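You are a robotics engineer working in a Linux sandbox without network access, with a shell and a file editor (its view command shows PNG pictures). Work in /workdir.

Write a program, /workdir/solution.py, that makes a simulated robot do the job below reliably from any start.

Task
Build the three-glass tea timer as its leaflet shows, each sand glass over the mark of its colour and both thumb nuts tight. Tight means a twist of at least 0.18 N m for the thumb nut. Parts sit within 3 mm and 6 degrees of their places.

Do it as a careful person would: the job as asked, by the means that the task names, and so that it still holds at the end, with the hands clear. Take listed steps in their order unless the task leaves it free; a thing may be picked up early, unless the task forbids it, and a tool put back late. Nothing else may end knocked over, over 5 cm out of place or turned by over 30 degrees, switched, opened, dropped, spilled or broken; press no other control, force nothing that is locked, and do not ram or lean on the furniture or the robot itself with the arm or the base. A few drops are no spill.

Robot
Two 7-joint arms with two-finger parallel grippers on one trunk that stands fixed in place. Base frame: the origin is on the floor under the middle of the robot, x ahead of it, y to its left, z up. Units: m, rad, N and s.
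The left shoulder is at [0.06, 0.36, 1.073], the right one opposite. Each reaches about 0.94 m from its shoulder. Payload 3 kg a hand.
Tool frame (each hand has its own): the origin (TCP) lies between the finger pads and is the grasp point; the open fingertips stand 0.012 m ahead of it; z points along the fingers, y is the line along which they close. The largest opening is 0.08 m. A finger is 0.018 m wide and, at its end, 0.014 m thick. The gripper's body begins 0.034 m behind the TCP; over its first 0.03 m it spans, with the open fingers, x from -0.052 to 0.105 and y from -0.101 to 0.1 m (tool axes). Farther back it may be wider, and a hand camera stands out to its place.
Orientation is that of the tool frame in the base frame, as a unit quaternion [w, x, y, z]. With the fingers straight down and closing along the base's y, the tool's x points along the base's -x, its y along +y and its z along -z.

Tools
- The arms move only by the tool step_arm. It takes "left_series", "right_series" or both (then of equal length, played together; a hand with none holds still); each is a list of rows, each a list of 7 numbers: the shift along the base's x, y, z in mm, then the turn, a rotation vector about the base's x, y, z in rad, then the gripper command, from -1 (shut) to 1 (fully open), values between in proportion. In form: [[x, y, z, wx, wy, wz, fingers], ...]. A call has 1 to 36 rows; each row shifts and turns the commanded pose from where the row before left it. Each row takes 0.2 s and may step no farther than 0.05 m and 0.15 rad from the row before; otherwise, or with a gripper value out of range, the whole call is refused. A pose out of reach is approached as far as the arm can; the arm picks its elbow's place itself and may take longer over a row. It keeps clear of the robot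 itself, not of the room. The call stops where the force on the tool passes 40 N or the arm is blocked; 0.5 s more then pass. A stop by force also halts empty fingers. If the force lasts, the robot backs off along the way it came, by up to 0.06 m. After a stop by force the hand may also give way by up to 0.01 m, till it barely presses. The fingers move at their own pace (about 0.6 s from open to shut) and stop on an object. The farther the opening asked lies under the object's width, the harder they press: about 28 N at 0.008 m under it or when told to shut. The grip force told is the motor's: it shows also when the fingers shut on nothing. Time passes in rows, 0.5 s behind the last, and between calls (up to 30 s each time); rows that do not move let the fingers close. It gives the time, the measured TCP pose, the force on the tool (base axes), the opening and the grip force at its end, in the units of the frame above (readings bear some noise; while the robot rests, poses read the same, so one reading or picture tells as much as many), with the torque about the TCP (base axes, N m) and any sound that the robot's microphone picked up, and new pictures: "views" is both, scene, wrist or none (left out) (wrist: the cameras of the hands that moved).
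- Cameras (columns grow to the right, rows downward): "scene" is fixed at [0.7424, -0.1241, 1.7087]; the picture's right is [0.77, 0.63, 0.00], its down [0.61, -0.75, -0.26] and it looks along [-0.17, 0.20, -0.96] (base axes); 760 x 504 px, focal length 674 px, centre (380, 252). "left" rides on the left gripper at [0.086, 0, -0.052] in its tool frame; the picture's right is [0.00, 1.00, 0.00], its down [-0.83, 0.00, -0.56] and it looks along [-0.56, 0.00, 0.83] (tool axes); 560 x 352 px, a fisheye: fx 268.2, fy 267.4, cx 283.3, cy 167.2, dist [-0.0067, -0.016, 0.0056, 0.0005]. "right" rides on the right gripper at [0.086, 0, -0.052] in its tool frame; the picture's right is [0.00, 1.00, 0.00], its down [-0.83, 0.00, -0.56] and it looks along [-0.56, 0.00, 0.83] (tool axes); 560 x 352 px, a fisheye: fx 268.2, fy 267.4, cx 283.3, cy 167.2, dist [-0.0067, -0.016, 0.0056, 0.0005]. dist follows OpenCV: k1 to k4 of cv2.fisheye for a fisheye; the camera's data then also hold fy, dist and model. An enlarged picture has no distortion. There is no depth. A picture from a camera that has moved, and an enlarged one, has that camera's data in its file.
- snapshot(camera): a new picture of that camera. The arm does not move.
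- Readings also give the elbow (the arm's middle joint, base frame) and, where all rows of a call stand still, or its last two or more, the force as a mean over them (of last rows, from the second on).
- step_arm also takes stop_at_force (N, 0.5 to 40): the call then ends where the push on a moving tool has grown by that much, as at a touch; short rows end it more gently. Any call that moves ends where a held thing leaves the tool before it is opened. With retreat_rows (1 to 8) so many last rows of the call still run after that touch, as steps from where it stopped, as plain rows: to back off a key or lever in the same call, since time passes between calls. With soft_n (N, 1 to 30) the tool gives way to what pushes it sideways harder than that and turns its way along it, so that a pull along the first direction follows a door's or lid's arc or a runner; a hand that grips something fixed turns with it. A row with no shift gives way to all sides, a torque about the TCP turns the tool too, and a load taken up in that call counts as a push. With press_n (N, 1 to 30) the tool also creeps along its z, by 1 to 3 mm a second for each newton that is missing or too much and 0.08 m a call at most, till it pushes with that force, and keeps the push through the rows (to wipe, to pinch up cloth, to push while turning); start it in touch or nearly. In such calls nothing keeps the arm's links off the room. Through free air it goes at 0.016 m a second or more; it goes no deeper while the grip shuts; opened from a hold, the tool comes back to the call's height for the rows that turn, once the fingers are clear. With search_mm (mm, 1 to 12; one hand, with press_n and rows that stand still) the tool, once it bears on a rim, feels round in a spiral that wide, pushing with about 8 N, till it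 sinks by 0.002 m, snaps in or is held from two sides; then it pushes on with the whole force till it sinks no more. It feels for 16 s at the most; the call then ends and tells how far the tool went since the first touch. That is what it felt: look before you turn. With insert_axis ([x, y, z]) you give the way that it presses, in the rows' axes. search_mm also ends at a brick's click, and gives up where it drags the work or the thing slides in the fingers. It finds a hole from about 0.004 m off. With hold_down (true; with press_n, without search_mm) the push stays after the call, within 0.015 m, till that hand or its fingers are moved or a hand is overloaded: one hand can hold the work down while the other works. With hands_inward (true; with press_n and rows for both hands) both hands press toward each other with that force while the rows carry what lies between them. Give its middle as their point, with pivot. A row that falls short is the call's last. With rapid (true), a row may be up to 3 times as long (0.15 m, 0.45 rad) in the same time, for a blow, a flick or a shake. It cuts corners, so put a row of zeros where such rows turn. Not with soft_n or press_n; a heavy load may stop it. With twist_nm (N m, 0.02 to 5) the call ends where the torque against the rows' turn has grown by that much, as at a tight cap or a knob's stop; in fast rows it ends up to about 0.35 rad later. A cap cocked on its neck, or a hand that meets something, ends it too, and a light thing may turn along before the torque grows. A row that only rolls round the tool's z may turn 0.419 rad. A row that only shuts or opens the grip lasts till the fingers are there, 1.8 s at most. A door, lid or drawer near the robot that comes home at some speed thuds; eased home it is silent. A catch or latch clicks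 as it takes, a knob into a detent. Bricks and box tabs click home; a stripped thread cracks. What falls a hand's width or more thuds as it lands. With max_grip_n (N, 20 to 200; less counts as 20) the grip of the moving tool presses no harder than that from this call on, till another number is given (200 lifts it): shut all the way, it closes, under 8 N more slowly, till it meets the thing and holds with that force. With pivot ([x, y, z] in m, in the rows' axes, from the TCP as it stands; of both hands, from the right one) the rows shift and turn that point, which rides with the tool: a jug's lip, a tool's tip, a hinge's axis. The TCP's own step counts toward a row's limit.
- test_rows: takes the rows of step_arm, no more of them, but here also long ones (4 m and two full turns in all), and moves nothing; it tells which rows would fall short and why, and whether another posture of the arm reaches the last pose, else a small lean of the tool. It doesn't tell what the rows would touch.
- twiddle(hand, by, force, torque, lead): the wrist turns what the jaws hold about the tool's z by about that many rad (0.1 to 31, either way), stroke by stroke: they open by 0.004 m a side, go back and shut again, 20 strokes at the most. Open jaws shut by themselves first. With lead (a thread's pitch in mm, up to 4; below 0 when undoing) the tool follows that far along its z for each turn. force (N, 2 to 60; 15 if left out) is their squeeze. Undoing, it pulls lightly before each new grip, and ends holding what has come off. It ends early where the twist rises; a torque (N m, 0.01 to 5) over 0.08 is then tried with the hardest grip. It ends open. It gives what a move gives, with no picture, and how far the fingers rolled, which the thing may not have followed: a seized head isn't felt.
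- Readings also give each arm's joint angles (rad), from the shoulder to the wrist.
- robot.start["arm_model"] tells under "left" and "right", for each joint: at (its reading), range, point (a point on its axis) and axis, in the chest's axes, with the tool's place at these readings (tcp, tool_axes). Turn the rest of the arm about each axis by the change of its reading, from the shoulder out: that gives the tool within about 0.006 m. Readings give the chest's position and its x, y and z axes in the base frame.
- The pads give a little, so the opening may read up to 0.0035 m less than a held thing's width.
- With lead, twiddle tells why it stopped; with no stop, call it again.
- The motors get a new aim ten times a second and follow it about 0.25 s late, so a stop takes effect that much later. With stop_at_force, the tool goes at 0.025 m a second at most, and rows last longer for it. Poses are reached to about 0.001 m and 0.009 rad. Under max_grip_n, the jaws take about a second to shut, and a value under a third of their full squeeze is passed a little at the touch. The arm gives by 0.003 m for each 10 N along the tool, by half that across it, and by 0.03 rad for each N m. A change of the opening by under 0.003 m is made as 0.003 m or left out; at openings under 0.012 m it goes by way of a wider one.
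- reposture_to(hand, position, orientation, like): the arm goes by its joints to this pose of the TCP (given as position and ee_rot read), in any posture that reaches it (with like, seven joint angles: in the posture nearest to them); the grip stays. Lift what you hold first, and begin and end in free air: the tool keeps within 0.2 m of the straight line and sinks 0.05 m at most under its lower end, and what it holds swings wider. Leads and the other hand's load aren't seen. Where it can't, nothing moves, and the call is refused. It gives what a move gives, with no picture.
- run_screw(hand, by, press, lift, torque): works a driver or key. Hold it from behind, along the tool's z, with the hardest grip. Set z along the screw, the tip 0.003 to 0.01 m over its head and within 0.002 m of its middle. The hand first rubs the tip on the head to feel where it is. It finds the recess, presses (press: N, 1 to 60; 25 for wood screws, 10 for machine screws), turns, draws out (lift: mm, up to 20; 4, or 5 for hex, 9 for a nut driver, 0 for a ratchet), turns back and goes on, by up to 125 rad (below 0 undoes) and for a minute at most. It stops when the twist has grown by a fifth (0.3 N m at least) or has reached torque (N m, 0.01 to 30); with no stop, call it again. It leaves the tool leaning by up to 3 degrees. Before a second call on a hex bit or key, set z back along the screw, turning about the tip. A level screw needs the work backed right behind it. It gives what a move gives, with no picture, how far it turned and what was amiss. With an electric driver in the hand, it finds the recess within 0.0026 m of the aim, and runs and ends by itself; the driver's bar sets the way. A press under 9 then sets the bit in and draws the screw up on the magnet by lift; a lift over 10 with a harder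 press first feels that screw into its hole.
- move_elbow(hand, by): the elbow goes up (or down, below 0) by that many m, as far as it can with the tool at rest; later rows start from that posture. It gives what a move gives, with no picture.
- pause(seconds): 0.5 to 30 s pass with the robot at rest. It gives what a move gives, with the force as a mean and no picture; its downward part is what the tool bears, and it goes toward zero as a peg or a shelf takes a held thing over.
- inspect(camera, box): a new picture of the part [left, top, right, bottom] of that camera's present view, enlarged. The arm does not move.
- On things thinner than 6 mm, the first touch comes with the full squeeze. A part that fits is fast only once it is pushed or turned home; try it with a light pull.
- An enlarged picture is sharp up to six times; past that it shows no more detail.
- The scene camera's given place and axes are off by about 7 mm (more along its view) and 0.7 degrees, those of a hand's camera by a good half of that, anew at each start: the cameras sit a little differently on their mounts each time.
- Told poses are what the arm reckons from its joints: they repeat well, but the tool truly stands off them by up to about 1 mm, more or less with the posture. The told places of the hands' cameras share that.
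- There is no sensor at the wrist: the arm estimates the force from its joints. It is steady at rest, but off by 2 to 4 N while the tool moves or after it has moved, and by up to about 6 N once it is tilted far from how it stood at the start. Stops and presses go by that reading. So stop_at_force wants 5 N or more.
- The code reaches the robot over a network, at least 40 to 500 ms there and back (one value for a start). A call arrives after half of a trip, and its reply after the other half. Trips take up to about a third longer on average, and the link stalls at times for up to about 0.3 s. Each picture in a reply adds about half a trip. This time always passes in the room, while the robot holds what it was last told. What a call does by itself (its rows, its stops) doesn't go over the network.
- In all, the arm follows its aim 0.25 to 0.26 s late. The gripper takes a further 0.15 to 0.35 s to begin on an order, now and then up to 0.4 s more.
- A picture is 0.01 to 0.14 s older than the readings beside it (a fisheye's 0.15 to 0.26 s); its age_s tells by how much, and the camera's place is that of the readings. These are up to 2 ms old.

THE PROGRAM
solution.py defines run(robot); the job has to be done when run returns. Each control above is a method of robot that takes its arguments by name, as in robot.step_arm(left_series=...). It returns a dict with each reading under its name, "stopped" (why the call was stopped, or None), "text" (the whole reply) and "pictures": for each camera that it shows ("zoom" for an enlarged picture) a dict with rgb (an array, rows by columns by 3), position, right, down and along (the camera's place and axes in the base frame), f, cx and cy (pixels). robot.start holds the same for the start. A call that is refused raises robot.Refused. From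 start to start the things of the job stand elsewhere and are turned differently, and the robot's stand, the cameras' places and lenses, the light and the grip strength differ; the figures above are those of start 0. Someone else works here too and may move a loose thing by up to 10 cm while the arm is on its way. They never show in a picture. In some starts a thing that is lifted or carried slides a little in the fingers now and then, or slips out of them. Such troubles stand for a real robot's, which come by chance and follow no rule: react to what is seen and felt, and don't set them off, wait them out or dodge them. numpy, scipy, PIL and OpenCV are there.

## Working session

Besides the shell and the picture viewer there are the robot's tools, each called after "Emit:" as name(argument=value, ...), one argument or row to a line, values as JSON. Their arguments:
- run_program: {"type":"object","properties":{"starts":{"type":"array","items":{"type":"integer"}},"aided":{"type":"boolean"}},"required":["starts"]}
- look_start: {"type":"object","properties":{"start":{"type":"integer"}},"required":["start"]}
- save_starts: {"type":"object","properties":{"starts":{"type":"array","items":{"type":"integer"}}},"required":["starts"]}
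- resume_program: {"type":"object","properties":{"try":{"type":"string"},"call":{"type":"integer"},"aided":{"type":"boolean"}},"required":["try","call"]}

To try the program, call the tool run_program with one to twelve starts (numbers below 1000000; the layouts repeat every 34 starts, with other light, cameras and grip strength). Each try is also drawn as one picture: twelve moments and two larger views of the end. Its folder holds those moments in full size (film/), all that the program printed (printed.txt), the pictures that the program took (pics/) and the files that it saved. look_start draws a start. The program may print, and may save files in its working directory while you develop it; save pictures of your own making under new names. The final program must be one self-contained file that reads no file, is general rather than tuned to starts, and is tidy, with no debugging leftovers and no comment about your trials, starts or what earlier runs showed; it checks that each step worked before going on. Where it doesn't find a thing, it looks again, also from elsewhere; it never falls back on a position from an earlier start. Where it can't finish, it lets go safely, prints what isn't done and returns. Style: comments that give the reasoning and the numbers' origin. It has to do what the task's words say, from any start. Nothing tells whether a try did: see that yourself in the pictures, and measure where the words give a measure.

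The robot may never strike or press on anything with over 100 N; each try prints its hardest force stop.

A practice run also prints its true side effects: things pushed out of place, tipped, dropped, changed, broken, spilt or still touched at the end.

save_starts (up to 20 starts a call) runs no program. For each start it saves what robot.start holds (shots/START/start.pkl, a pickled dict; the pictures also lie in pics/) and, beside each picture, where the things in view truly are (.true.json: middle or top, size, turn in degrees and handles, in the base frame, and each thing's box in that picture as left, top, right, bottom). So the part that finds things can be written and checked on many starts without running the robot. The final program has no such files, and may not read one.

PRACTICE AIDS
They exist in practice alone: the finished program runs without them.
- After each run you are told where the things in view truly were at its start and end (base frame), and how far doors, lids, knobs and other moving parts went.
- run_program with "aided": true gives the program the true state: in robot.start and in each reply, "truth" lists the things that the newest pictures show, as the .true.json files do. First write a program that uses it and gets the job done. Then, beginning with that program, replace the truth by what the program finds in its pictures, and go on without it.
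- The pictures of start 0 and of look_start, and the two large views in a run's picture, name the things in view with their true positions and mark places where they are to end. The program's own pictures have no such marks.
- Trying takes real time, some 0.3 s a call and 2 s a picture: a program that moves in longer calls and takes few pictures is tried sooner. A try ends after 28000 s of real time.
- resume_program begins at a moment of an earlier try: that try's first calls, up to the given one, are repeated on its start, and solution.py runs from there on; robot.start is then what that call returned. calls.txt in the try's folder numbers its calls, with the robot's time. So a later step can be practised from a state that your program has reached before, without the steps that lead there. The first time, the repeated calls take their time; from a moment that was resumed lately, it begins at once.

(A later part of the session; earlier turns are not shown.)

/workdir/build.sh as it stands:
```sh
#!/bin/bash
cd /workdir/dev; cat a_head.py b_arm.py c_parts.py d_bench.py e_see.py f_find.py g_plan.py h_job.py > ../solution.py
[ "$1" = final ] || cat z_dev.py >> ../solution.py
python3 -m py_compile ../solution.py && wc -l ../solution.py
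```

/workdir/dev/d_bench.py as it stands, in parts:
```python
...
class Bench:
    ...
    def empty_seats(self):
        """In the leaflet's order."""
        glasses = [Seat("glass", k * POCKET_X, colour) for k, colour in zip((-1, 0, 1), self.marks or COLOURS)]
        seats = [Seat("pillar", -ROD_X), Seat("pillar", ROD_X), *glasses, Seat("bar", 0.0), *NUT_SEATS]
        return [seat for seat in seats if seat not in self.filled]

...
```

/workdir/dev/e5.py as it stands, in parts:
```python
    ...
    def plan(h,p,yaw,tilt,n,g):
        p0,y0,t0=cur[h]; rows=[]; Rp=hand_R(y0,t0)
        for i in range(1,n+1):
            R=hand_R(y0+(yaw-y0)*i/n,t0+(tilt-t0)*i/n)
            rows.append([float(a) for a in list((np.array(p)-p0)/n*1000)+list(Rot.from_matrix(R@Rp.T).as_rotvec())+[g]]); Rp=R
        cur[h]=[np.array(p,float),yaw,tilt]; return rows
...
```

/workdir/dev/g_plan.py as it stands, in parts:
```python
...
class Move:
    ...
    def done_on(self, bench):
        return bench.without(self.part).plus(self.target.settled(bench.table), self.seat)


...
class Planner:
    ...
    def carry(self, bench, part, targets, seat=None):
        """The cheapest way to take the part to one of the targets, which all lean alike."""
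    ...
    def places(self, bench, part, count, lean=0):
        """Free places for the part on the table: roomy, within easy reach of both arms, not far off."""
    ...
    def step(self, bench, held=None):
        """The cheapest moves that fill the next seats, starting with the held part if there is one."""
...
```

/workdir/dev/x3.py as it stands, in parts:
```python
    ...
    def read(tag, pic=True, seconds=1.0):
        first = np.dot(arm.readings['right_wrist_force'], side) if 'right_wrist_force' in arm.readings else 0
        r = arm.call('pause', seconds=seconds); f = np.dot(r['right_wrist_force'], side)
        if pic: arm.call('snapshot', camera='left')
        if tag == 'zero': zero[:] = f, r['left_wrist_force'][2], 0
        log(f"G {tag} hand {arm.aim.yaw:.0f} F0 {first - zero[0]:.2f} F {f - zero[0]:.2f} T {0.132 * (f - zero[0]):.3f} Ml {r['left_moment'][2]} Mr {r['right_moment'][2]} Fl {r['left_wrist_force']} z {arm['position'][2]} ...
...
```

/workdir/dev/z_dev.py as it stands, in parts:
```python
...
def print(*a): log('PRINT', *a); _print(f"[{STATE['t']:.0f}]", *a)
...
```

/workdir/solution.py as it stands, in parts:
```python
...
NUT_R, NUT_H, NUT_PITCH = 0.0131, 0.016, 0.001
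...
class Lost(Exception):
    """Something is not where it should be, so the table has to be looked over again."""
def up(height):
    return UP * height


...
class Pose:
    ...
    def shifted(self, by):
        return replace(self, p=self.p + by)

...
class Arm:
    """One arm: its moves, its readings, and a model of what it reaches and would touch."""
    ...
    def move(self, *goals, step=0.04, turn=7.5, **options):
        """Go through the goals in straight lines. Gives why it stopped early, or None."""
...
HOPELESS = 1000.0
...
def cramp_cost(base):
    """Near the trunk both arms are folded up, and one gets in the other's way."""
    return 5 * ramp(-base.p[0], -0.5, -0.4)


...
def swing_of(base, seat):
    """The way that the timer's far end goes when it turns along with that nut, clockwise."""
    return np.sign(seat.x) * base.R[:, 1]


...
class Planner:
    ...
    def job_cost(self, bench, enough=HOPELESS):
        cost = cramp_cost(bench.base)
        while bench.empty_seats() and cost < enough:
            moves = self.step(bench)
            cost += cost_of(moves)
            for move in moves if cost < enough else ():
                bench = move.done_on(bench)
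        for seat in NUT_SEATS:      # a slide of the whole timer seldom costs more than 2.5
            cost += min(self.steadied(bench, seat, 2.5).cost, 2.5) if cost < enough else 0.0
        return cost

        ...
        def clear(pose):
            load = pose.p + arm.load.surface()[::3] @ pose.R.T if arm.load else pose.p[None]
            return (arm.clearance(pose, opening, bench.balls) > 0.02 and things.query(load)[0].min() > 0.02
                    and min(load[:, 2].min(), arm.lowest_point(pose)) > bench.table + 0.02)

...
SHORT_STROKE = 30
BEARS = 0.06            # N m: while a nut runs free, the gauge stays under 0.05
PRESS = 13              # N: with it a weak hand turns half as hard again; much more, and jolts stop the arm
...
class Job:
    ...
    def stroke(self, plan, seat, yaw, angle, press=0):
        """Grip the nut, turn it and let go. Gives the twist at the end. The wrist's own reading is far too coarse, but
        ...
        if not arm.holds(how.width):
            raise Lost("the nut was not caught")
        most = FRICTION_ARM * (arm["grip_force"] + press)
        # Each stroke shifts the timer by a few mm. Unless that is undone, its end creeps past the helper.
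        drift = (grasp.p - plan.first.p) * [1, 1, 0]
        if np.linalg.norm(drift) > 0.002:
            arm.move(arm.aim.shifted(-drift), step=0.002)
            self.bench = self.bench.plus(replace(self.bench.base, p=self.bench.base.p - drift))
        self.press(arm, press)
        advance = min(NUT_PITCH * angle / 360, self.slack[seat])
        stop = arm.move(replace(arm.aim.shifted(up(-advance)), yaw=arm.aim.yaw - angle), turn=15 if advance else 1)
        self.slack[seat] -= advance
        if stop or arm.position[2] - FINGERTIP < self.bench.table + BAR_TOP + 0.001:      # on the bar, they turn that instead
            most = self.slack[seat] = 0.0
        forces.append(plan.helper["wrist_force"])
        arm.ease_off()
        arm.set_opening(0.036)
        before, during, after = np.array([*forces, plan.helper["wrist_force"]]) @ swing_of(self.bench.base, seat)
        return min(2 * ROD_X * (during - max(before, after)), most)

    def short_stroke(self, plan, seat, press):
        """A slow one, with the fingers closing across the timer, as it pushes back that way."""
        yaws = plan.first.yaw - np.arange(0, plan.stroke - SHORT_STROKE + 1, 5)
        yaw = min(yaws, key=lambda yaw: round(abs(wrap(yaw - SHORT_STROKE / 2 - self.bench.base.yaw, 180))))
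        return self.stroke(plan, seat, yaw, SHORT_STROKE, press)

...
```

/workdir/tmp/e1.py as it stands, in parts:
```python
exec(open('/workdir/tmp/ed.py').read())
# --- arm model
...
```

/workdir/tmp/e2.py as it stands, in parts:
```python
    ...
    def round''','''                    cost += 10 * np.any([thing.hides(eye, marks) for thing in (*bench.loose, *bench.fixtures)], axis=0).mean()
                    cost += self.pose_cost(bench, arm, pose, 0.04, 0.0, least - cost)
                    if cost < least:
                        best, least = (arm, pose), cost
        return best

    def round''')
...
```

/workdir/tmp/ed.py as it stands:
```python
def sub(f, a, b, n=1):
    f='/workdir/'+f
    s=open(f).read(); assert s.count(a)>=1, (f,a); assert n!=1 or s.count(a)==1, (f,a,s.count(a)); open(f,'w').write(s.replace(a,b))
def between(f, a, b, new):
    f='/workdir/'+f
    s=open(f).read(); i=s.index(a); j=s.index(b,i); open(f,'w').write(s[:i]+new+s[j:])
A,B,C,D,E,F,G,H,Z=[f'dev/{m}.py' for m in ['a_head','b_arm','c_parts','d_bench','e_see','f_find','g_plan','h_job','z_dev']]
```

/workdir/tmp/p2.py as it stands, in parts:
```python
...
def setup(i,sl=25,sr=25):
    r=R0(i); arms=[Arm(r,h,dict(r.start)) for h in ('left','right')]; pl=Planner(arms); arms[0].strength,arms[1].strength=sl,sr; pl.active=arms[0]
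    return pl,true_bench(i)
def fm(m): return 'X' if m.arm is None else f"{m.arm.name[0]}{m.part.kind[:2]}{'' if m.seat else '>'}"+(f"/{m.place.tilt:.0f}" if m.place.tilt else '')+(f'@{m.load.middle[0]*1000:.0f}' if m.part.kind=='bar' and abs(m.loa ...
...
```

```bash
cd /workdir; cp solution.py old/solution_035.py; python3 - <<'E'
exec(open('/workdir/tmp/ed.py').read())
sub(G,'''        cost = cramp_cost(bench.base)
        while bench''','''        cost, enough = cramp_cost(bench.base), min(enough, HOPELESS)
        while bench''')
E
export OMP_NUM_THREADS=1 OPENBLAS_NUM_THREADS=1
(timeout 500 python3 tmp/p2.py 20 20 16 > tmp/o16.txt 2>&1 &) ; grep -E "\] (stroke|press|   stop)" runs/034_start15/log.txt | awk -F'[][ ]' '$2>=1170 && $2<=1850' | cut -c1-160 | grep -B0 -E "press|P13|stop"
```

```text
[1197 #599] press 13 z 0.8635 F [-4.1, -3.5, 11.8]
[1208 #602] stroke 30 P13 T 0.191 slack 0.0000 z 0.8635 rel -12.0 nz 0.8560 byaw 82.0 Fh [0.3, -1.8, 0.7] g 20.7 
[1227 #616] press 13 z 0.8637 F [-5.3, -3.0, 12.1]
[1231 #617]    stop right [0.6056, 0.0313, 0.8638] [-2.1, -1.3, 2.0] stopped in row 15 (right hand): the force on the tool passed its limit
[1232 #618] stroke 30 P13 T 0.000 slack 0.0000 z 0.8635 rel -13.0 nz 0.8560 byaw 83.0 Fh [0.6, -1.7, 0.6] g 21.1 
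[1251 #632] press 13 z 0.8636 F [-4.4, -4.4, 13.1]
[1262 #635] stroke 30 P13 T 0.142 slack 0.0000 z 0.8635 rel -15.0 nz 0.8560 byaw 82.0 Fh [1.0, -1.5, 1.0] g 20.9 
[1284 #651] press 13 z 0.8637 F [-5.0, -2.6, 13.2]
[1294 #654] stroke 30 P13 T 0.105 slack 0.0000 z 0.8635 rel -18.0 nz 0.8560 byaw 82.0 Fh [1.8, -0.9, 1.5] g 21.0 
[1314 #669] press 13 z 0.8636 F [-3.8, -0.4, 13.5]
[1316 #670]    stop right [0.6039, 0.0301, 0.8635] [-1.7, 1.0, 0.8] stopped in row 4 (right hand): the force on the tool passed its limit 
[1318 #671] stroke 30 P13 T -0.110 slack 0.0000 z 0.8635 rel -18.0 nz 0.8560 byaw 82.0 Fh [0.9, -1.2, 1.3] g 21.0 
[1335 #684] press 13 z 0.8634 F [-6.0, -2.7, 13.0]
[1346 #687] stroke 30 P13 T 0.000 slack 0.0000 z 0.8634 rel -21.0 nz 0.8560 byaw 82.0 Fh [1.6, -0.9, 1.6] g 21.1 
--
[1638 #836]    stop right [0.6035, 0.0299, 0.8636] [-2.2, 0.6, 3.0] stopped in row 3 (right hand): the force on the tool passed its limit 
[1644 #839] press 13 z 0.8635 F [-1.4, 0.8, 0.2]
[1654 #842] stroke 30 P13 T 0.248 slack 0.0000 z 0.8705 rel -41.0 nz 0.8560 byaw 81.0 Fh [0.7, -0.8, 1.2] g 21.2 
[1674 #856] press 13 z 0.8636 F [-4.0, -1.0, 12.2]
[1684 #859] stroke 30 P13 T -0.015 slack 0.0000 z 0.8633 rel -41.0 nz 0.8560 byaw 80.0 Fh [0.7, -0.7, 0.7] g 20.8 
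[1698 #869] press 13 z 0.8637 F [-4.8, -2.1, 13.1]
[1708 #872] stroke 30 P13 T 0.010 slack 0.0000 z 0.8635 rel -42.0 nz 0.8560 byaw 79.0 Fh [1.2, -0.4, 0.5] g 21.1 
[1728 #886] press 13 z 0.8636 F [-4.3, 0.2, 13.0]
[1740 #889] stroke 30 P13 T -0.045 slack 0.0000 z 0.8637 rel -41.0 nz 0.8560 byaw 79.0 Fh [1.0, -0.5, 0.7] g 21.1 
[1756 #900] press 13 z 0.8636 F [-6.2, -2.9, 13.0]
[1767 #903] stroke 30 P13 T 0.085 slack 0.0000 z 0.8634 rel -42.0 nz 0.8560 byaw 78.0 Fh [0.8, -0.5, 0.8] g 20.6 
[1786 #917] press 13 z 0.8637 F [-5.2, -3.6, 13.7]
[1797 #920] stroke 30 P13 T 0.098 slack 0.0000 z 0.8635 rel -45.0 nz 0.8560 byaw 78.0 Fh [1.0, -0.4, 0.7] g 21.1 
```

View /workdir/runs/035_start1028/film.png

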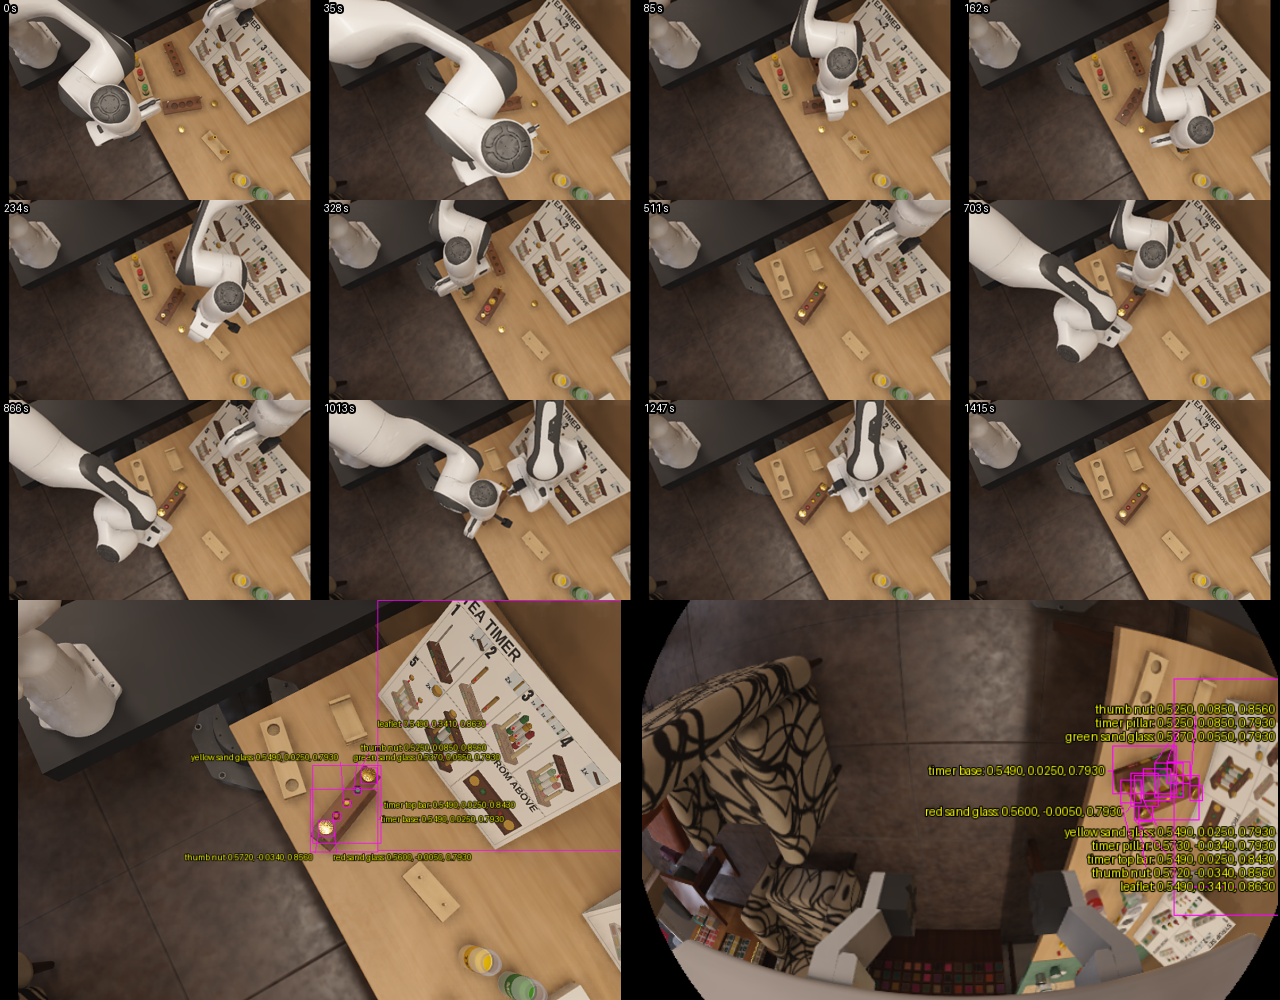

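```bash
cd /workdir; cat tmp/o16.txt; echo; grep -h "passed its limit" runs/03[0-4]_start*/log.txt | grep -o "row [0-9]*" | awk '{print $2}' | sort -n | tr '\n' ' '; echo; grep -c . runs/035_start1028/calls.txt; grep -v -E "step_arm$|pause$|snapshot$|inspect$|reposture_to$" runs/035_start1028/calls.txt | head; ls runs/035_start1028 runs/035_start1028/pics | head -30; cat dev/x6.py; for r in 030 031 032 033; do echo $r; grep -E "T -?[0-9]|limit" runs/${r}_start4/log.txt | cut -c1-130 | head -40; done
```

```text
1 3 4 5 6 8 8 10 13 15 15 15 16 16 17 28 
952
runs/035_start1028:
calls.txt
film
film.png
pics
printed.txt
solution.py

runs/035_start1028/pics:
000_left.json
000_left.png
000_right.json
000_right.png
000_scene.json
000_scene.png
007_left.json
007_left.png
011_left.json
011_left.png
014_left.json
014_left.png
023_right.json
023_right.png
027_right.json
027_right.png
030_right.json
030_right.png
035_zoom.json
035_zoom.png
038_zoom.json
import numpy as np
MODE = 'A'
def run(robot):
    S = dict(robot.start); h = 'left'; fing = [-0.1]
    def call(c, **k):
        r = getattr(robot, c)(**k); S.update(r)
        if r.get('stopped'): print('   stop', r['stopped'][:50])
        return r
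    def rows(d=(0, 0, 0), turn=0, n=1, **k):
        return call('step_arm', **{h + '_series': [[*(1000 * np.array(d) / n).tolist(), 0, 0, np.radians(turn) / n, fing[0]]] * n}, **k)
    def truth():
        T = call('snapshot', camera=h)['truth']; p = np.array(S[h + '_position'])
        n = min((t for t in T if t['name'] == 'thumb nut'), key=lambda t: np.linalg.norm(p - t['centre'])); b = [t for t in T if t['name'] == 'timer base'][0]
        return np.array(n['centre']), (n['yaw'] - b['yaw'] + 180) % 360 - 180
    P = lambda: np.array(S[h + '_position']); F = lambda: np.array(S[h + '_wrist_force'])
    def yaw():
        w, x, y, z = S[h + '_ee_rot']; return np.degrees(np.arctan2(-(2 * (x * y - w * z)), 1 - 2 * (x * x + z * z)))
    y0 = yaw() + 30; home, rel = truth(); out = []
    press = dict(A=12, B=12, C=15, D=0, E=15, F=18, G=0, H=13)[MODE]
    for k in range(6):
        nut, _ = truth()
        goal = np.r_[nut[:2], 0.8635 + (0.0035 if press else 0.001)]
        rows(goal - P(), (y0 - yaw() + 180) % 360 - 180, 4); rows(goal - P())
        fing[0] = -1; rows()
        rows(np.r_[home[:2] - P()[:2], 0], n=2)
        f0 = F(); z0 = 0; f = np.zeros(3)
        for _ in range(3 if press and MODE != 'C' else 0):
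            d = np.r_[f[:2] / 6600 * (MODE in 'BF'), (f[2] - press) / 1850]; z0 += d[2]
            rows(d, n=3); call('pause', seconds=0.5); f = F() - f0
        z1 = P()[2]
        if MODE == 'C':
            rows(n=12, press_n=press); f = F() - f0; z1 = P()[2]; r = rows(turn=-30, n=8, press_n=press)
        elif MODE in 'DH': r = rows(turn=-30, n=36)
        elif MODE == 'E': r = rows(turn=-15, n=6)
        else: r = rows(turn=-30, n=6)
        f2 = F() - f0; z2 = P()[2]
        if not r['stopped'] and z0: rows((0, 0, max(-z0 - (goal[2] - z2), 0)), n=3)
        fing[0] = -0.1; rows()
        nut, now = truth(); print(MODE, f'{rel - now:.0f}', 'f', f.round(0), f2.round(0), f'z {z1:.4f} {z2:.4f}', 'drift', (1000 * (nut - home)[:2]).round()); rel = now
030
031
032
033grep: runs/030_start4/log.txt: No such file or directory
grep: runs/031_start4/log.txt: No such file or directory
grep: runs/032_start4/log.txt: No such file or directory
grep: runs/033_start4/log.txt: No such file or directory
```

```bash
cd /workdir; sleep 45; cat tmp/o16.txt; cat > tmp/b16.py <<'E'
exec(open('/workdir/tmp/p2.py').read().split("if __name__")[0])
pl,b=setup(16,20,20)
def show(c):
    o=''; tot=0
    while c.empty_seats():
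        m=pl.step(c)[0]; o+=fm(m)+' '; tot+=m.cost
        if m.arm is None: return o
        c=m.done_on(c)
    return o+f'= {tot:.1f}'
print(show(b),flush=True)
for p in pl.places(b,b.base,10):
    m=pl.carry(b,b.base,[p]); print(p.p,round(p.yaw),fm(m),show(m.done_on(b)) if m.arm else '',flush=True)
E
OMP_NUM_THREADS=1 timeout 100 python3 tmp/b16.py; cat tmp/o16.txt
```

```text
16 47s lba>(0.54,0.25,150) lpi/12:0.9 lpi/-33:1.2 lgl lgl lgl lba lnu:0.8 lnu | l:1.1w135t45 | [l 40,-160,-60]r:2.6w270t45  21s
lpi/20:0.9 lpi/-33:1.2 lgl lgl lgl/-12 lba>/-44:6.0 lba lnu X 
[0.488 0.228 0.73 ] 150 lba> lpi/20:0.9 lpi/-33:1.2 lgl lgl lgl lba lnu:1.0 lnu = 4.5
[0.512 0.216 0.73 ] 0 lba> lpi/12:0.9 lpi/-33:1.2 lgl lgl lgl lba@-68:2.1 lnu:0.7 lnu = 6.0
[0.524 0.192 0.73 ] 150 lba> lpi/12:0.9 lpi/-33:1.2 lgl lgl lgl lba@-25:0.9 lnu:2.8 lnu = 6.8
[0.452 0.252 0.73 ] 120 rba> lpi/20:0.9 lpi/-33:1.2 lgl lgl lgl lba@-25:0.9 lnu X 
[0.596 0.108 0.73 ] 120 lba> lpi/12:0.9 lpi/-33:1.4 lgl lgl lgl lba lnu:2.8 lnu:1.1 = 6.9
[0.56  0.168 0.73 ] 120 lba> lpi/12:0.9 lpi/-33:1.2 lgl lgl lgl lba lnu:1.4 lnu:1.4 = 5.8
[0.464 0.192 0.73 ] 0 lba> lpi/20:0.9 lpi/-33:1.2 lgl lgl lgl rba>/-50@35:7.7 lba lnu:0.9 lnu = 12.1
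[0.464 0.276 0.73 ] 150 rba> lpi/20:0.9 lpi/-33:1.2 lgl lgl lgl lba lnu X 
[0.536 0.252 0.73 ] 150 lba> lpi/12:0.9 lpi/-33:1.2 lgl lgl lgl lba lnu:0.8 lnu = 4.3
[0.476 0.252 0.73 ] 0 lba> lpi/20:0.9 lpi/-33:1.2 lgl lgl lgl lba lnu:0.8 lnu = 4.2
16 47s lba>(0.54,0.25,150) lpi/12:0.9 lpi/-33:1.2 lgl lgl lgl lba lnu:0.8 lnu | l:1.1w135t45 | [l 40,-160,-60]r:2.6w270t45  21s
```

View /workdir/runs/035_start1036/film.png

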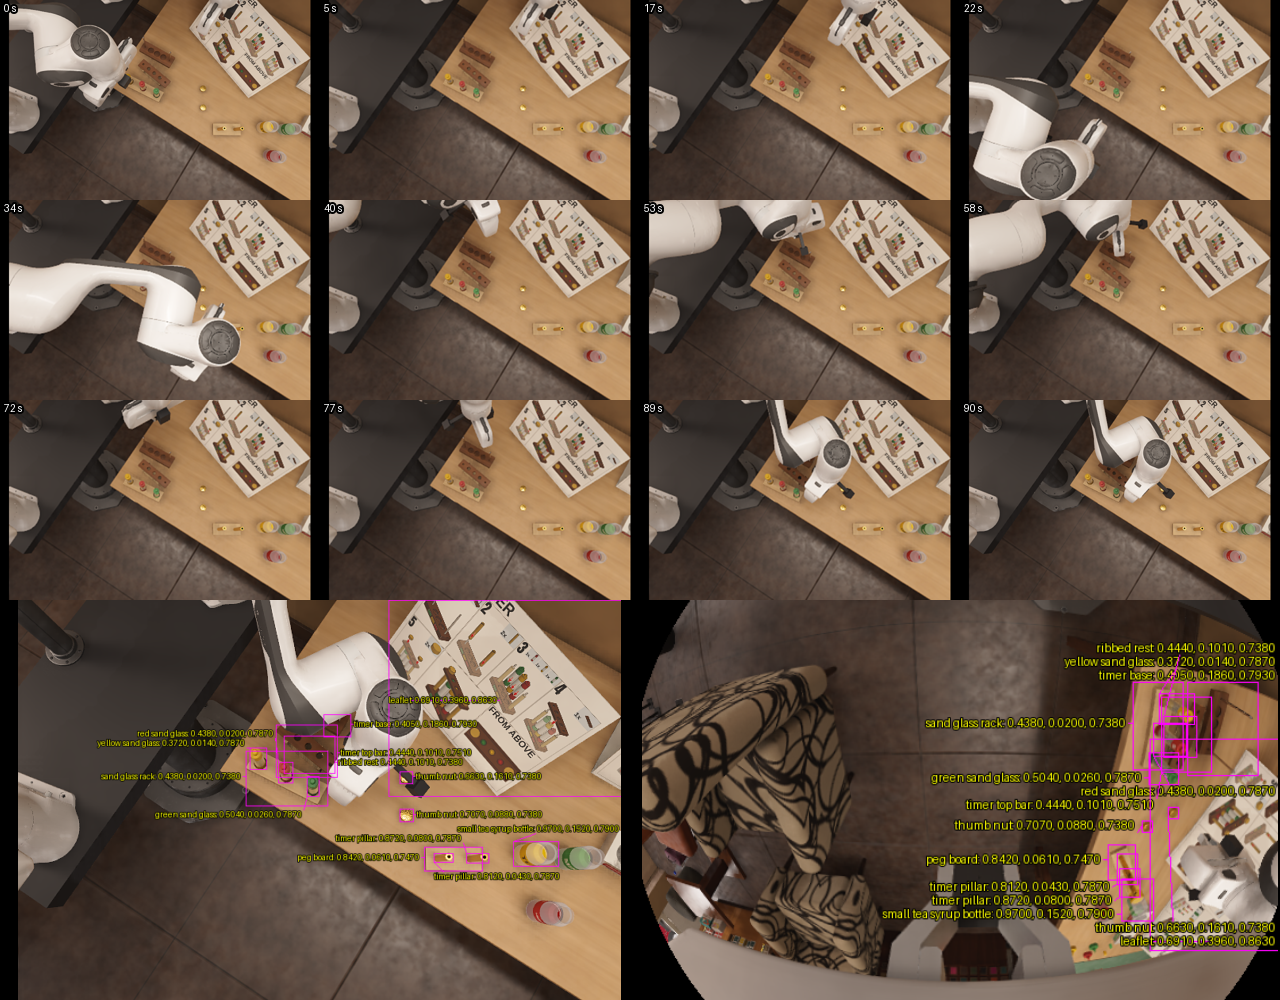

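```bash
cd /workdir; python3 - <<'E'
exec(open('/workdir/tmp/ed.py').read())
sub(H,'''        self.press(arm, press)
        advance = min(NUT_PITCH * angle / 360, self.slack[seat])
        stop = arm.move(replace(arm.aim.shifted(up(-advance)), yaw=arm.aim.yaw - angle), turn=15 if advance else 1)
''','''        if press:       # the timer has to lie against the helper first: pressed onto the table, it sticks
            arm.move(replace(arm.aim, yaw=yaw - TAKE_UP), turn=2)
            self.press(arm, press)
        advance = min(NUT_PITCH * angle / 360, self.slack[seat])
        stop = arm.move(replace(arm.aim.shifted(up(-advance)), yaw=yaw - angle), turn=15 if advance else 1)
''')
sub(H,'''BEARS = 0.06 ''','''TAKE_UP = 10            # enough to swing the timer's far end by 2 cm
BEARS = 0.06 ''')
E
cat > dev/z_exp.py <<'E'

# ======== experiment
CAP = 2300
VAR = itertools.cycle([('B', 10, 13, 30), ('C', 10, 7, 30), ('D', 18, 13, 28)])
SERIES = []
_call2 = Arm.call
def call2(self, control, **k):
    r = _call2(self, control, **k)
    if STATE.get('watch'):
        h, sw = STATE['watch']; SERIES.append(f"{control[0]}{len(k.get(self.name + '_series', ()))}:{np.array(h['wrist_force']) @ sw:.2f}/{1000 * (np.array(h['position']) @ sw) % 100:.1f}")
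    return r
Arm.call = call2
def screw_home(self, plan, seat):
    global TAKE_UP, SHORT_STROKE
    log('> screw_home', (fs(plan), seat.x))
    while self.slack[seat] > NUT_PITCH / 36:
        self.stroke(plan, seat, plan.first.yaw, min(plan.stroke, 360 * self.slack[seat] / NUT_PITCH))
    self.slack[seat], twists, pressed = 0.0, self.twists[seat], 0
    for _ in range(40):
        slips = sum(twist > BEARS for twist in twists[:-3]) >= 2
        name, TAKE_UP, press, SHORT_STROKE = next(VAR) if slips else ('P', 10, 0, 30)
        SERIES.clear(); STATE['watch'] = plan.helper, swing_of(self.bench.base, seat)
        twists.append(self.short_stroke(plan, seat, press)); STATE['watch'] = None; SHORT_STROKE = 30
        log('series', name, f'{twists[-1]:.3f}', ' '.join(SERIES))
        pressed += slips
        if pressed == 9:
            self.rounds[seat] += 1
            return
    raise Lost("the nut does not come to bear")
Job.screw_home = screw_home
E
./build.sh; cat dev/z_exp.py >> solution.py; python3 -m py_compile solution.py
cat > tmp/patch_exp.py <<'E'
def fs(p): return ''
def log(*a): print(*a) if 'series' in a[0] and STATE.setdefault('k',[]).append(1) is None and len(STATE['k']) in (1,7,8,9) else None
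STATE={}
exec(open('/workdir/dev/z_exp.py').read())
E
OMP_NUM_THREADS=1 PATCH=tmp/patch_exp.py timeout 120 python3 tmp/sim.py 2
```

```text
2341 ../solution.py
series P 0.250 s1:0.00/47.3 s3:0.00/47.3 s1:0.00/47.3 s1:0.00/47.3 s30:0.00/47.3 s1:0.00/47.3
series C 0.250 s1:0.00/47.3 s2:0.00/47.3 s1:0.00/47.3 s1:0.00/47.3 s5:0.00/47.3 s20:0.00/47.3 s1:0.00/47.3
series D 0.250 s1:0.00/47.3 s2:0.00/47.3 s1:0.00/47.3 s1:0.00/47.3 s9:0.00/47.3 s10:0.00/47.3 s1:0.00/47.3
series B 0.250 s1:0.00/47.3 s2:0.00/47.3 s1:0.00/47.3 s1:0.00/47.3 s5:0.00/47.3 s20:0.00/47.3 s1:0.00/47.3
 2 t 988 rep 12 | l 0.383 | r 0.394 /park [-0.14 -0.39  1.33] q3 -0.12 w 0.38
```

Emit:
run_program(
  starts=[1028,1033,15,4,20,1027,1025,1030,1036,26],
  aided=true,
)

```text
start 1028: the program ran to its end; ended at 1378 s after 963 calls; force stops 1, the hardest at 40 N; side effects: none; picture: runs/036_start1028/film.png
truly, at the start (base frame, m): timer base middle [0.563, 0.066, 0.793], turned -110.0 degrees; green sand glass middle [0.442, -0.041, 0.787], turned -11.0 degrees; yellow sand glass middle [0.313, -0.016, 0.787], turned -11.0 degrees; red sand glass middle [0.377, -0.028, 0.787], turned -11.0 degrees; timer pillar middle [0.738, 0.094, 0.787], turned 11.0 degrees; timer pillar middle [0.807, 0.107, 0.787], turned 11.0 degrees; timer top bar middle [0.368, 0.139, 0.751], turned -7.0 degrees; thumb nut middle [0.65, 0.013, 0.738], turned -108.0 degrees; thumb nut middle [0.624, 0.19, 0.738], turned -71.0 degrees; leaflet middle [0.549, 0.341, 0.863], turned 5.0 degrees; sand glass rack middle [0.377, -0.028, 0.738], turned -11.0 degrees; ribbed rest middle [0.368, 0.139, 0.738], turned -7.0 degrees; peg board middle [0.773, 0.101, 0.747], turned 11.0 degrees
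truly, at the end (base frame, m): timer base middle [0.55, 0.025, 0.793], turned -67.0 degrees; green sand glass middle [0.537, 0.054, 0.793], turned -61.0 degrees; yellow sand glass middle [0.55, 0.025, 0.793], turned -1.0 degrees; red sand glass middle [0.563, -0.005, 0.793], turned -1.0 degrees; timer pillar middle [0.525, 0.084, 0.793], turned -9.0 degrees; timer pillar middle [0.575, -0.033, 0.793], turned -12.0 degrees; timer top bar middle [0.55, 0.025, 0.843], turned -67.0 degrees; thumb nut middle [0.575, -0.034, 0.856], turned -29.0 degrees; thumb nut middle [0.525, 0.084, 0.856], turned 154.0 degrees; leaflet middle [0.549, 0.341, 0.863], turned 5.0 degrees
[1378] Not done, or not shown to be: tighten a nut (it bore 0.16 N m).

start 1033: the program ran to its end; ended at 1485 s after 1026 calls; force stops 3, the hardest at 40 N; side effects: none; picture: runs/036_start1033/film.png
truly, at the start (base frame, m): timer base middle [0.641, 0.002, 0.793], turned -68.0 degrees; green sand glass middle [0.491, -0.084, 0.787], turned -1.0 degrees; yellow sand glass middle [0.359, -0.082, 0.787], turned -1.0 degrees; red sand glass middle [0.425, -0.083, 0.787], turned -1.0 degrees; timer pillar middle [0.753, -0.028, 0.787], turned -15.0 degrees; timer pillar middle [0.82, -0.047, 0.787], turned -15.0 degrees; timer top bar middle [0.43, 0.076, 0.751], turned 21.0 degrees; thumb nut middle [0.63, 0.136, 0.738], turned -73.0 degrees; thumb nut middle [0.735, 0.144, 0.738], turned 154.0 degrees; leaflet middle [0.662, 0.307, 0.863], turned -6.0 degrees; ribbed rest middle [0.43, 0.076, 0.738], turned 21.0 degrees; sand glass rack middle [0.425, -0.083, 0.738], turned -1.0 degrees
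truly, at the end (base frame, m): timer base middle [0.642, 0.004, 0.793], turned -76.0 degrees; green sand glass middle [0.634, 0.035, 0.793], turned 43.0 degrees; yellow sand glass middle [0.641, 0.004, 0.793], turned 73.0 degrees; red sand glass middle [0.649, -0.027, 0.793], turned 57.0 degrees; timer pillar middle [0.627, 0.066, 0.793], turned 33.0 degrees; timer pillar middle [0.656, -0.058, 0.793], turned -48.0 degrees; timer top bar middle [0.642, 0.004, 0.843], turned 104.0 degrees; thumb nut middle [0.657, -0.058, 0.856], turned -94.0 degrees; thumb nut middle [0.626, 0.066, 0.856], turned 56.0 degrees
[1485] Not done, or not shown to be: tighten a nut (it bore 0.15 N m).

start 15: the program ran to its end; ended at 1860 s after 983 calls; force stops 2, the hardest at 40 N; side effects: none; picture: runs/036_start15/film.png
truly, at the start (base frame, m): timer base middle [0.779, 0.162, 0.793], turned 2.0 degrees; green sand glass middle [0.502, -0.029, 0.787], turned -5.0 degrees; yellow sand glass middle [0.371, -0.019, 0.787], turned -5.0 degrees; red sand glass middle [0.437, -0.024, 0.787], turned -5.0 degrees; timer pillar middle [0.703, 0.038, 0.787], turned 20.0 degrees; timer pillar middle [0.769, 0.061, 0.787], turned 20.0 degrees; timer top bar middle [0.401, 0.169, 0.751], turned -3.0 degrees; thumb nut middle [0.783, -0.037, 0.738], turned 149.0 degrees; thumb nut middle [0.581, -0.046, 0.738], turned 0.0 degrees; leaflet middle [0.651, 0.403, 0.863], turned 15.0 degrees; sand glass rack middle [0.437, -0.024, 0.738], turned -5.0 degrees; ribbed rest middle [0.401, 0.169, 0.738], turned -3.0 degrees; peg board middle [0.736, 0.05, 0.747], turned 20.0 degrees
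truly, at the end (base frame, m): timer base middle [0.613, 0.095, 0.793], turned 108.0 degrees; green sand glass middle [0.623, 0.065, 0.793], turned -15.0 degrees; yellow sand glass middle [0.613, 0.096, 0.793], turned -45.0 degrees; red sand glass middle [0.603, 0.126, 0.793], turned -16.0 degrees; timer pillar middle [0.593, 0.156, 0.793], turned 56.0 degrees; timer pillar middle [0.633, 0.035, 0.793], turned 28.0 degrees; timer top bar middle [0.613, 0.096, 0.843], turned -71.0 degrees; thumb nut middle [0.593, 0.156, 0.856], turned -86.0 degrees; thumb nut middle [0.633, 0.035, 0.856], turned 102.0 degrees
[1860] Not done, or not shown to be: tighten a nut (it bore 0.12 N m).

start 4: the program ran to its end; ended at 1611 s after 961 calls; force stops 1, the hardest at 40 N; side effects: none; picture: runs/036_start4/film.png
truly, at the start (base frame, m): timer base middle [0.673, 0.046, 0.793], turned 148.0 degrees; green sand glass middle [0.577, -0.077, 0.787], turned 2.0 degrees; yellow sand glass middle [0.445, -0.082, 0.787], turned 2.0 degrees; red sand glass middle [0.511, -0.079, 0.787], turned 2.0 degrees; timer pillar middle [0.816, -0.046, 0.787], turned -22.0 degrees; timer pillar middle [0.881, -0.072, 0.787], turned -22.0 degrees; timer top bar middle [0.434, 0.078, 0.751], turned -25.0 degrees; thumb nut middle [0.635, -0.095, 0.738], turned -98.0 degrees; thumb nut middle [0.7, -0.107, 0.738], turned -44.0 degrees; leaflet middle [0.621, 0.341, 0.863], turned -1.0 degrees; ribbed rest middle [0.434, 0.078, 0.738], turned -25.0 degrees; sand glass rack middle [0.511, -0.079, 0.738], turned 2.0 degrees; peg board middle [0.849, -0.059, 0.747], turned -22.0 degrees
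truly, at the end (base frame, m): timer base middle [0.667, 0.04, 0.793], turned 86.0 degrees; green sand glass middle [0.665, 0.009, 0.793], turned -47.0 degrees; yellow sand glass middle [0.667, 0.041, 0.793], turned -47.0 degrees; red sand glass middle [0.669, 0.073, 0.793], turned -61.0 degrees; timer pillar middle [0.662, -0.023, 0.793], turned -57.0 degrees; timer pillar middle [0.671, 0.104, 0.793], turned -161.0 degrees; timer top bar middle [0.667, 0.041, 0.843], turned -94.0 degrees; thumb nut middle [0.662, -0.024, 0.856], turned 137.0 degrees; thumb nut middle [0.672, 0.104, 0.856], turned -43.0 degrees
[1610] The timer is built; its nuts bore 0.18 and 0.20 N m.

start 20: the program ran to its end; ended at 1416 s after 941 calls; force stops 1, the hardest at 40 N; side effects: none; picture: runs/036_start20/film.png
truly, at the start (base frame, m): timer base middle [0.632, -0.047, 0.793], turned 99.0 degrees; green sand glass middle [0.479, -0.086, 0.787], turned -5.0 degrees; yellow sand glass middle [0.347, -0.075, 0.787], turned -5.0 degrees; red sand glass middle [0.413, -0.081, 0.787], turned -5.0 degrees; timer pillar middle [0.762, -0.062, 0.787], turned 23.0 degrees; timer pillar middle [0.827, -0.034, 0.787], turned 23.0 degrees; timer top bar middle [0.393, 0.005, 0.751], turned -10.0 degrees; thumb nut middle [0.544, 0.011, 0.738], turned -171.0 degrees; thumb nut middle [0.619, 0.078, 0.738], turned -51.0 degrees; leaflet middle [0.547, 0.258, 0.863], turned 13.0 degrees; ribbed rest middle [0.393, 0.005, 0.738], turned -10.0 degrees; sand glass rack middle [0.413, -0.081, 0.738], turned -5.0 degrees
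truly, at the end (base frame, m): timer base middle [0.634, -0.047, 0.793], turned 91.0 degrees; green sand glass middle [0.635, -0.08, 0.793], turned 42.0 degrees; yellow sand glass middle [0.635, -0.047, 0.793], turned 26.0 degrees; red sand glass middle [0.634, -0.016, 0.793], turned 24.0 degrees; timer pillar middle [0.636, -0.112, 0.793], turned 10.0 degrees; timer pillar middle [0.634, 0.016, 0.793], turned 25.0 degrees; timer top bar middle [0.635, -0.048, 0.843], turned 91.0 degrees; thumb nut middle [0.635, -0.111, 0.856], turned -78.0 degrees; thumb nut middle [0.634, 0.017, 0.856], turned 42.0 degrees
[1416] Not done, or not shown to be: tighten a nut (it bore 0.18 N m).

start 1027: the program ran to its end; ended at 1524 s after 955 calls; force stops 1, the hardest at 40 N; side effects: none; picture: runs/036_start1027/film.png
truly, at the start (base frame, m): timer base middle [0.613, 0.114, 0.793], turned 166.0 degrees; green sand glass middle [0.511, -0.001, 0.787], turned -9.0 degrees; yellow sand glass middle [0.38, 0.02, 0.787], turned -9.0 degrees; red sand glass middle [0.446, 0.009, 0.787], turned -9.0 degrees; timer pillar middle [0.779, 0.085, 0.787], turned -21.0 degrees; timer pillar middle [0.845, 0.061, 0.787], turned -21.0 degrees; timer top bar middle [0.408, 0.204, 0.751], turned -19.0 degrees; thumb nut middle [0.637, 0.23, 0.738], turned 100.0 degrees; thumb nut middle [0.76, 0.214, 0.738], turned 164.0 degrees; leaflet middle [0.602, 0.448, 0.863], turned -15.0 degrees; ribbed rest middle [0.408, 0.204, 0.738], turned -19.0 degrees; sand glass rack middle [0.446, 0.009, 0.738], turned -9.0 degrees
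truly, at the end (base frame, m): timer base middle [0.614, 0.107, 0.793], turned 101.0 degrees; green sand glass middle [0.62, 0.076, 0.793], turned -57.0 degrees; yellow sand glass middle [0.614, 0.107, 0.793], turned -56.0 degrees; red sand glass middle [0.608, 0.138, 0.793], turned -56.0 degrees; timer pillar middle [0.602, 0.17, 0.793], turned -71.0 degrees; timer pillar middle [0.626, 0.044, 0.793], turned -70.0 degrees; timer top bar middle [0.614, 0.107, 0.843], turned -79.0 degrees; thumb nut middle [0.602, 0.17, 0.856], turned 78.0 degrees; thumb nut middle [0.626, 0.044, 0.856], turned 57.0 degrees
[1524] Not done, or not shown to be: tighten a nut (it bore 0.16 N m), tighten a nut (it bore 0.17 N m).

start 1025: the program ran to its end; ended at 1729 s after 952 calls; force stops 2, the hardest at 40 N; side effects: none; picture: runs/036_start1025/film.png
truly, at the start (base frame, m): timer base middle [0.619, 0.095, 0.793], turned 103.0 degrees; green sand glass middle [0.507, -0.017, 0.787], turned 1.0 degrees; yellow sand glass middle [0.375, -0.018, 0.787], turned 1.0 degrees; red sand glass middle [0.441, -0.017, 0.787], turned 1.0 degrees; timer pillar middle [0.722, 0.056, 0.787], turned 4.0 degrees; timer pillar middle [0.792, 0.061, 0.787], turned 4.0 degrees; timer top bar middle [0.473, 0.152, 0.751], turned 12.0 degrees; thumb nut middle [0.85, 0.242, 0.738], turned 13.0 degrees; thumb nut middle [0.769, -0.042, 0.738], turned -32.0 degrees; leaflet middle [0.562, 0.354, 0.863], turned 9.0 degrees; ribbed rest middle [0.473, 0.152, 0.738], turned 12.0 degrees; sand glass rack middle [0.441, -0.017, 0.738], turned 1.0 degrees; peg board middle [0.757, 0.059, 0.747], turned 4.0 degrees
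truly, at the end (base frame, m): timer base middle [0.619, 0.098, 0.793], turned 97.0 degrees; green sand glass middle [0.623, 0.066, 0.793], turned -38.0 degrees; yellow sand glass middle [0.619, 0.098, 0.793], turned -23.0 degrees; red sand glass middle [0.615, 0.13, 0.793], turned -23.0 degrees; timer pillar middle [0.627, 0.035, 0.793], turned -3.0 degrees; timer pillar middle [0.612, 0.161, 0.793], turned 53.0 degrees; timer top bar middle [0.62, 0.098, 0.843], turned -83.0 degrees; thumb nut middle [0.627, 0.034, 0.856], turned -74.0 degrees; thumb nut middle [0.612, 0.161, 0.856], turned 37.0 degrees
[1729] The timer is built; its nuts bore 0.31 and 0.20 N m.

start 1030: the program ran to its end; ended at 1548 s after 985 calls; force stops 1, the hardest at 40 N; side effects: none; picture: runs/036_start1030/film.png
truly, at the start (base frame, m): timer base middle [0.619, 0.005, 0.793], turned 106.0 degrees; green sand glass middle [0.442, -0.089, 0.787], turned -4.0 degrees; yellow sand glass middle [0.311, -0.08, 0.787], turned -4.0 degrees; red sand glass middle [0.377, -0.084, 0.787], turned -4.0 degrees; timer pillar middle [0.718, -0.066, 0.787], turned -16.0 degrees; timer pillar middle [0.785, -0.084, 0.787], turned -16.0 degrees; timer top bar middle [0.437, 0.097, 0.751], turned 28.0 degrees; thumb nut middle [0.534, -0.06, 0.738], turned 165.0 degrees; thumb nut middle [0.746, 0.144, 0.738], turned -170.0 degrees; leaflet middle [0.605, 0.309, 0.863], turned 1.0 degrees; sand glass rack middle [0.377, -0.084, 0.738], turned -4.0 degrees; peg board middle [0.752, -0.075, 0.747], turned -16.0 degrees; ribbed rest middle [0.437, 0.097, 0.738], turned 28.0 degrees; small tea syrup bottle middle [0.92, 0.052, 0.79], turned 0.0 degrees
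truly, at the end (base frame, m): timer base middle [0.615, 0.009, 0.793], turned 102.0 degrees; green sand glass middle [0.622, -0.023, 0.793], turned 52.0 degrees; yellow sand glass middle [0.615, 0.008, 0.793], turned 38.0 degrees; red sand glass middle [0.609, 0.04, 0.793], turned 39.0 degrees; timer pillar middle [0.603, 0.071, 0.793], turned -17.0 degrees; timer pillar middle [0.629, -0.054, 0.793], turned -5.0 degrees; timer top bar middle [0.616, 0.009, 0.843], turned 102.0 degrees; thumb nut middle [0.603, 0.071, 0.856], turned 114.0 degrees; thumb nut middle [0.628, -0.054, 0.856], turned -169.0 degrees
[1548] The timer is built; its nuts bore 0.19 and 0.19 N m.

start 1036: the program ran to its end; ended at 1588 s after 1113 calls; force stops 4, the hardest at 40 N; side effects: none; picture: runs/036_start1036/film.png
truly, at the start (base frame, m): timer base middle [0.405, 0.186, 0.793], turned -178.0 degrees; green sand glass middle [0.504, 0.026, 0.787], turned 5.0 degrees; yellow sand glass middle [0.372, 0.014, 0.787], turned 5.0 degrees; red sand glass middle [0.438, 0.02, 0.787], turned 5.0 degrees; timer pillar middle [0.812, 0.043, 0.787], turned 32.0 degrees; timer pillar middle [0.872, 0.08, 0.787], turned 32.0 degrees; timer top bar middle [0.444, 0.101, 0.751], turned -8.0 degrees; thumb nut middle [0.663, 0.161, 0.738], turned -161.0 degrees; thumb nut middle [0.707, 0.088, 0.738], turned -120.0 degrees; leaflet middle [0.691, 0.396, 0.863], turned -20.0 degrees; sand glass rack middle [0.438, 0.02, 0.738], turned 5.0 degrees; ribbed rest middle [0.444, 0.101, 0.738], turned -8.0 degrees
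truly, at the end (base frame, m): timer base middle [0.615, 0.101, 0.793], turned -93.0 degrees; green sand glass middle [0.616, 0.134, 0.793], turned -43.0 degrees; yellow sand glass middle [0.614, 0.102, 0.793], turned -28.0 degrees; red sand glass middle [0.613, 0.069, 0.793], turned -41.0 degrees; timer pillar middle [0.612, 0.038, 0.793], turned 16.0 degrees; timer pillar middle [0.618, 0.165, 0.793], turned 149.0 degrees; timer top bar middle [0.615, 0.102, 0.843], turned -93.0 degrees; thumb nut middle [0.611, 0.037, 0.856], turned -151.0 degrees; thumb nut middle [0.619, 0.165, 0.856], turned 163.0 degrees
[463] Looking again: the fingers met something on their way down to the nut.
[518] Looking again: the nut is not where it was.
[1588] The timer is built; its nuts bore 0.23 and 0.23 N m.

start 26: the program ran to its end; ended at 1372 s after 931 calls; force stops 0; side effects: none; picture: runs/036_start26/film.png
truly, at the start (base frame, m): timer base middle [0.696, 0.107, 0.793], turned 92.0 degrees; green sand glass middle [0.618, 0.275, 0.787], turned -95.0 degrees; yellow sand glass middle [0.629, 0.406, 0.787], turned -95.0 degrees; red sand glass middle [0.624, 0.34, 0.787], turned -95.0 degrees; timer pillar middle [0.67, -0.059, 0.787], turned -108.0 degrees; timer pillar middle [0.649, -0.125, 0.787], turned -108.0 degrees; timer top bar middle [0.703, 0.339, 0.751], turned -94.0 degrees; thumb nut middle [0.564, 0.104, 0.738], turned -73.0 degrees; thumb nut middle [0.62, -0.225, 0.738], turned -153.0 degrees; small tea syrup bottle middle [0.752, -0.22, 0.79], turned -90.0 degrees; peg board middle [0.66, -0.092, 0.747], turned -108.0 degrees; small hibiscus syrup bottle middle [0.662, -0.3, 0.79], turned -90.0 degrees; small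 mint syrup bottle middle [0.792, -0.3, 0.79], turned -90.0 degrees; sand glass rack middle [0.624, 0.34, 0.738], turned -95.0 degrees; leaflet middle [0.919, 0.1, 0.863], turned -74.0 degrees; ribbed rest middle [0.703, 0.339, 0.738], turned -94.0 degrees
truly, at the end (base frame, m): timer base middle [0.695, 0.111, 0.793], turned 87.0 degrees; green sand glass middle [0.693, 0.079, 0.793], turned -158.0 degrees; yellow sand glass middle [0.695, 0.111, 0.793], turned -171.0 degrees; red sand glass middle [0.697, 0.143, 0.793], turned 159.0 degrees; timer pillar middle [0.698, 0.176, 0.793], turned -53.0 degrees; timer pillar middle [0.691, 0.047, 0.793], turned -96.0 degrees; timer top bar middle [0.695, 0.111, 0.843], turned 87.0 degrees; thumb nut middle [0.698, 0.175, 0.856], turned -119.0 degrees; thumb nut middle [0.691, 0.048, 0.856], turned -77.0 degrees
[1372] The timer is built; its nuts bore 0.35 and 0.31 N m.
```

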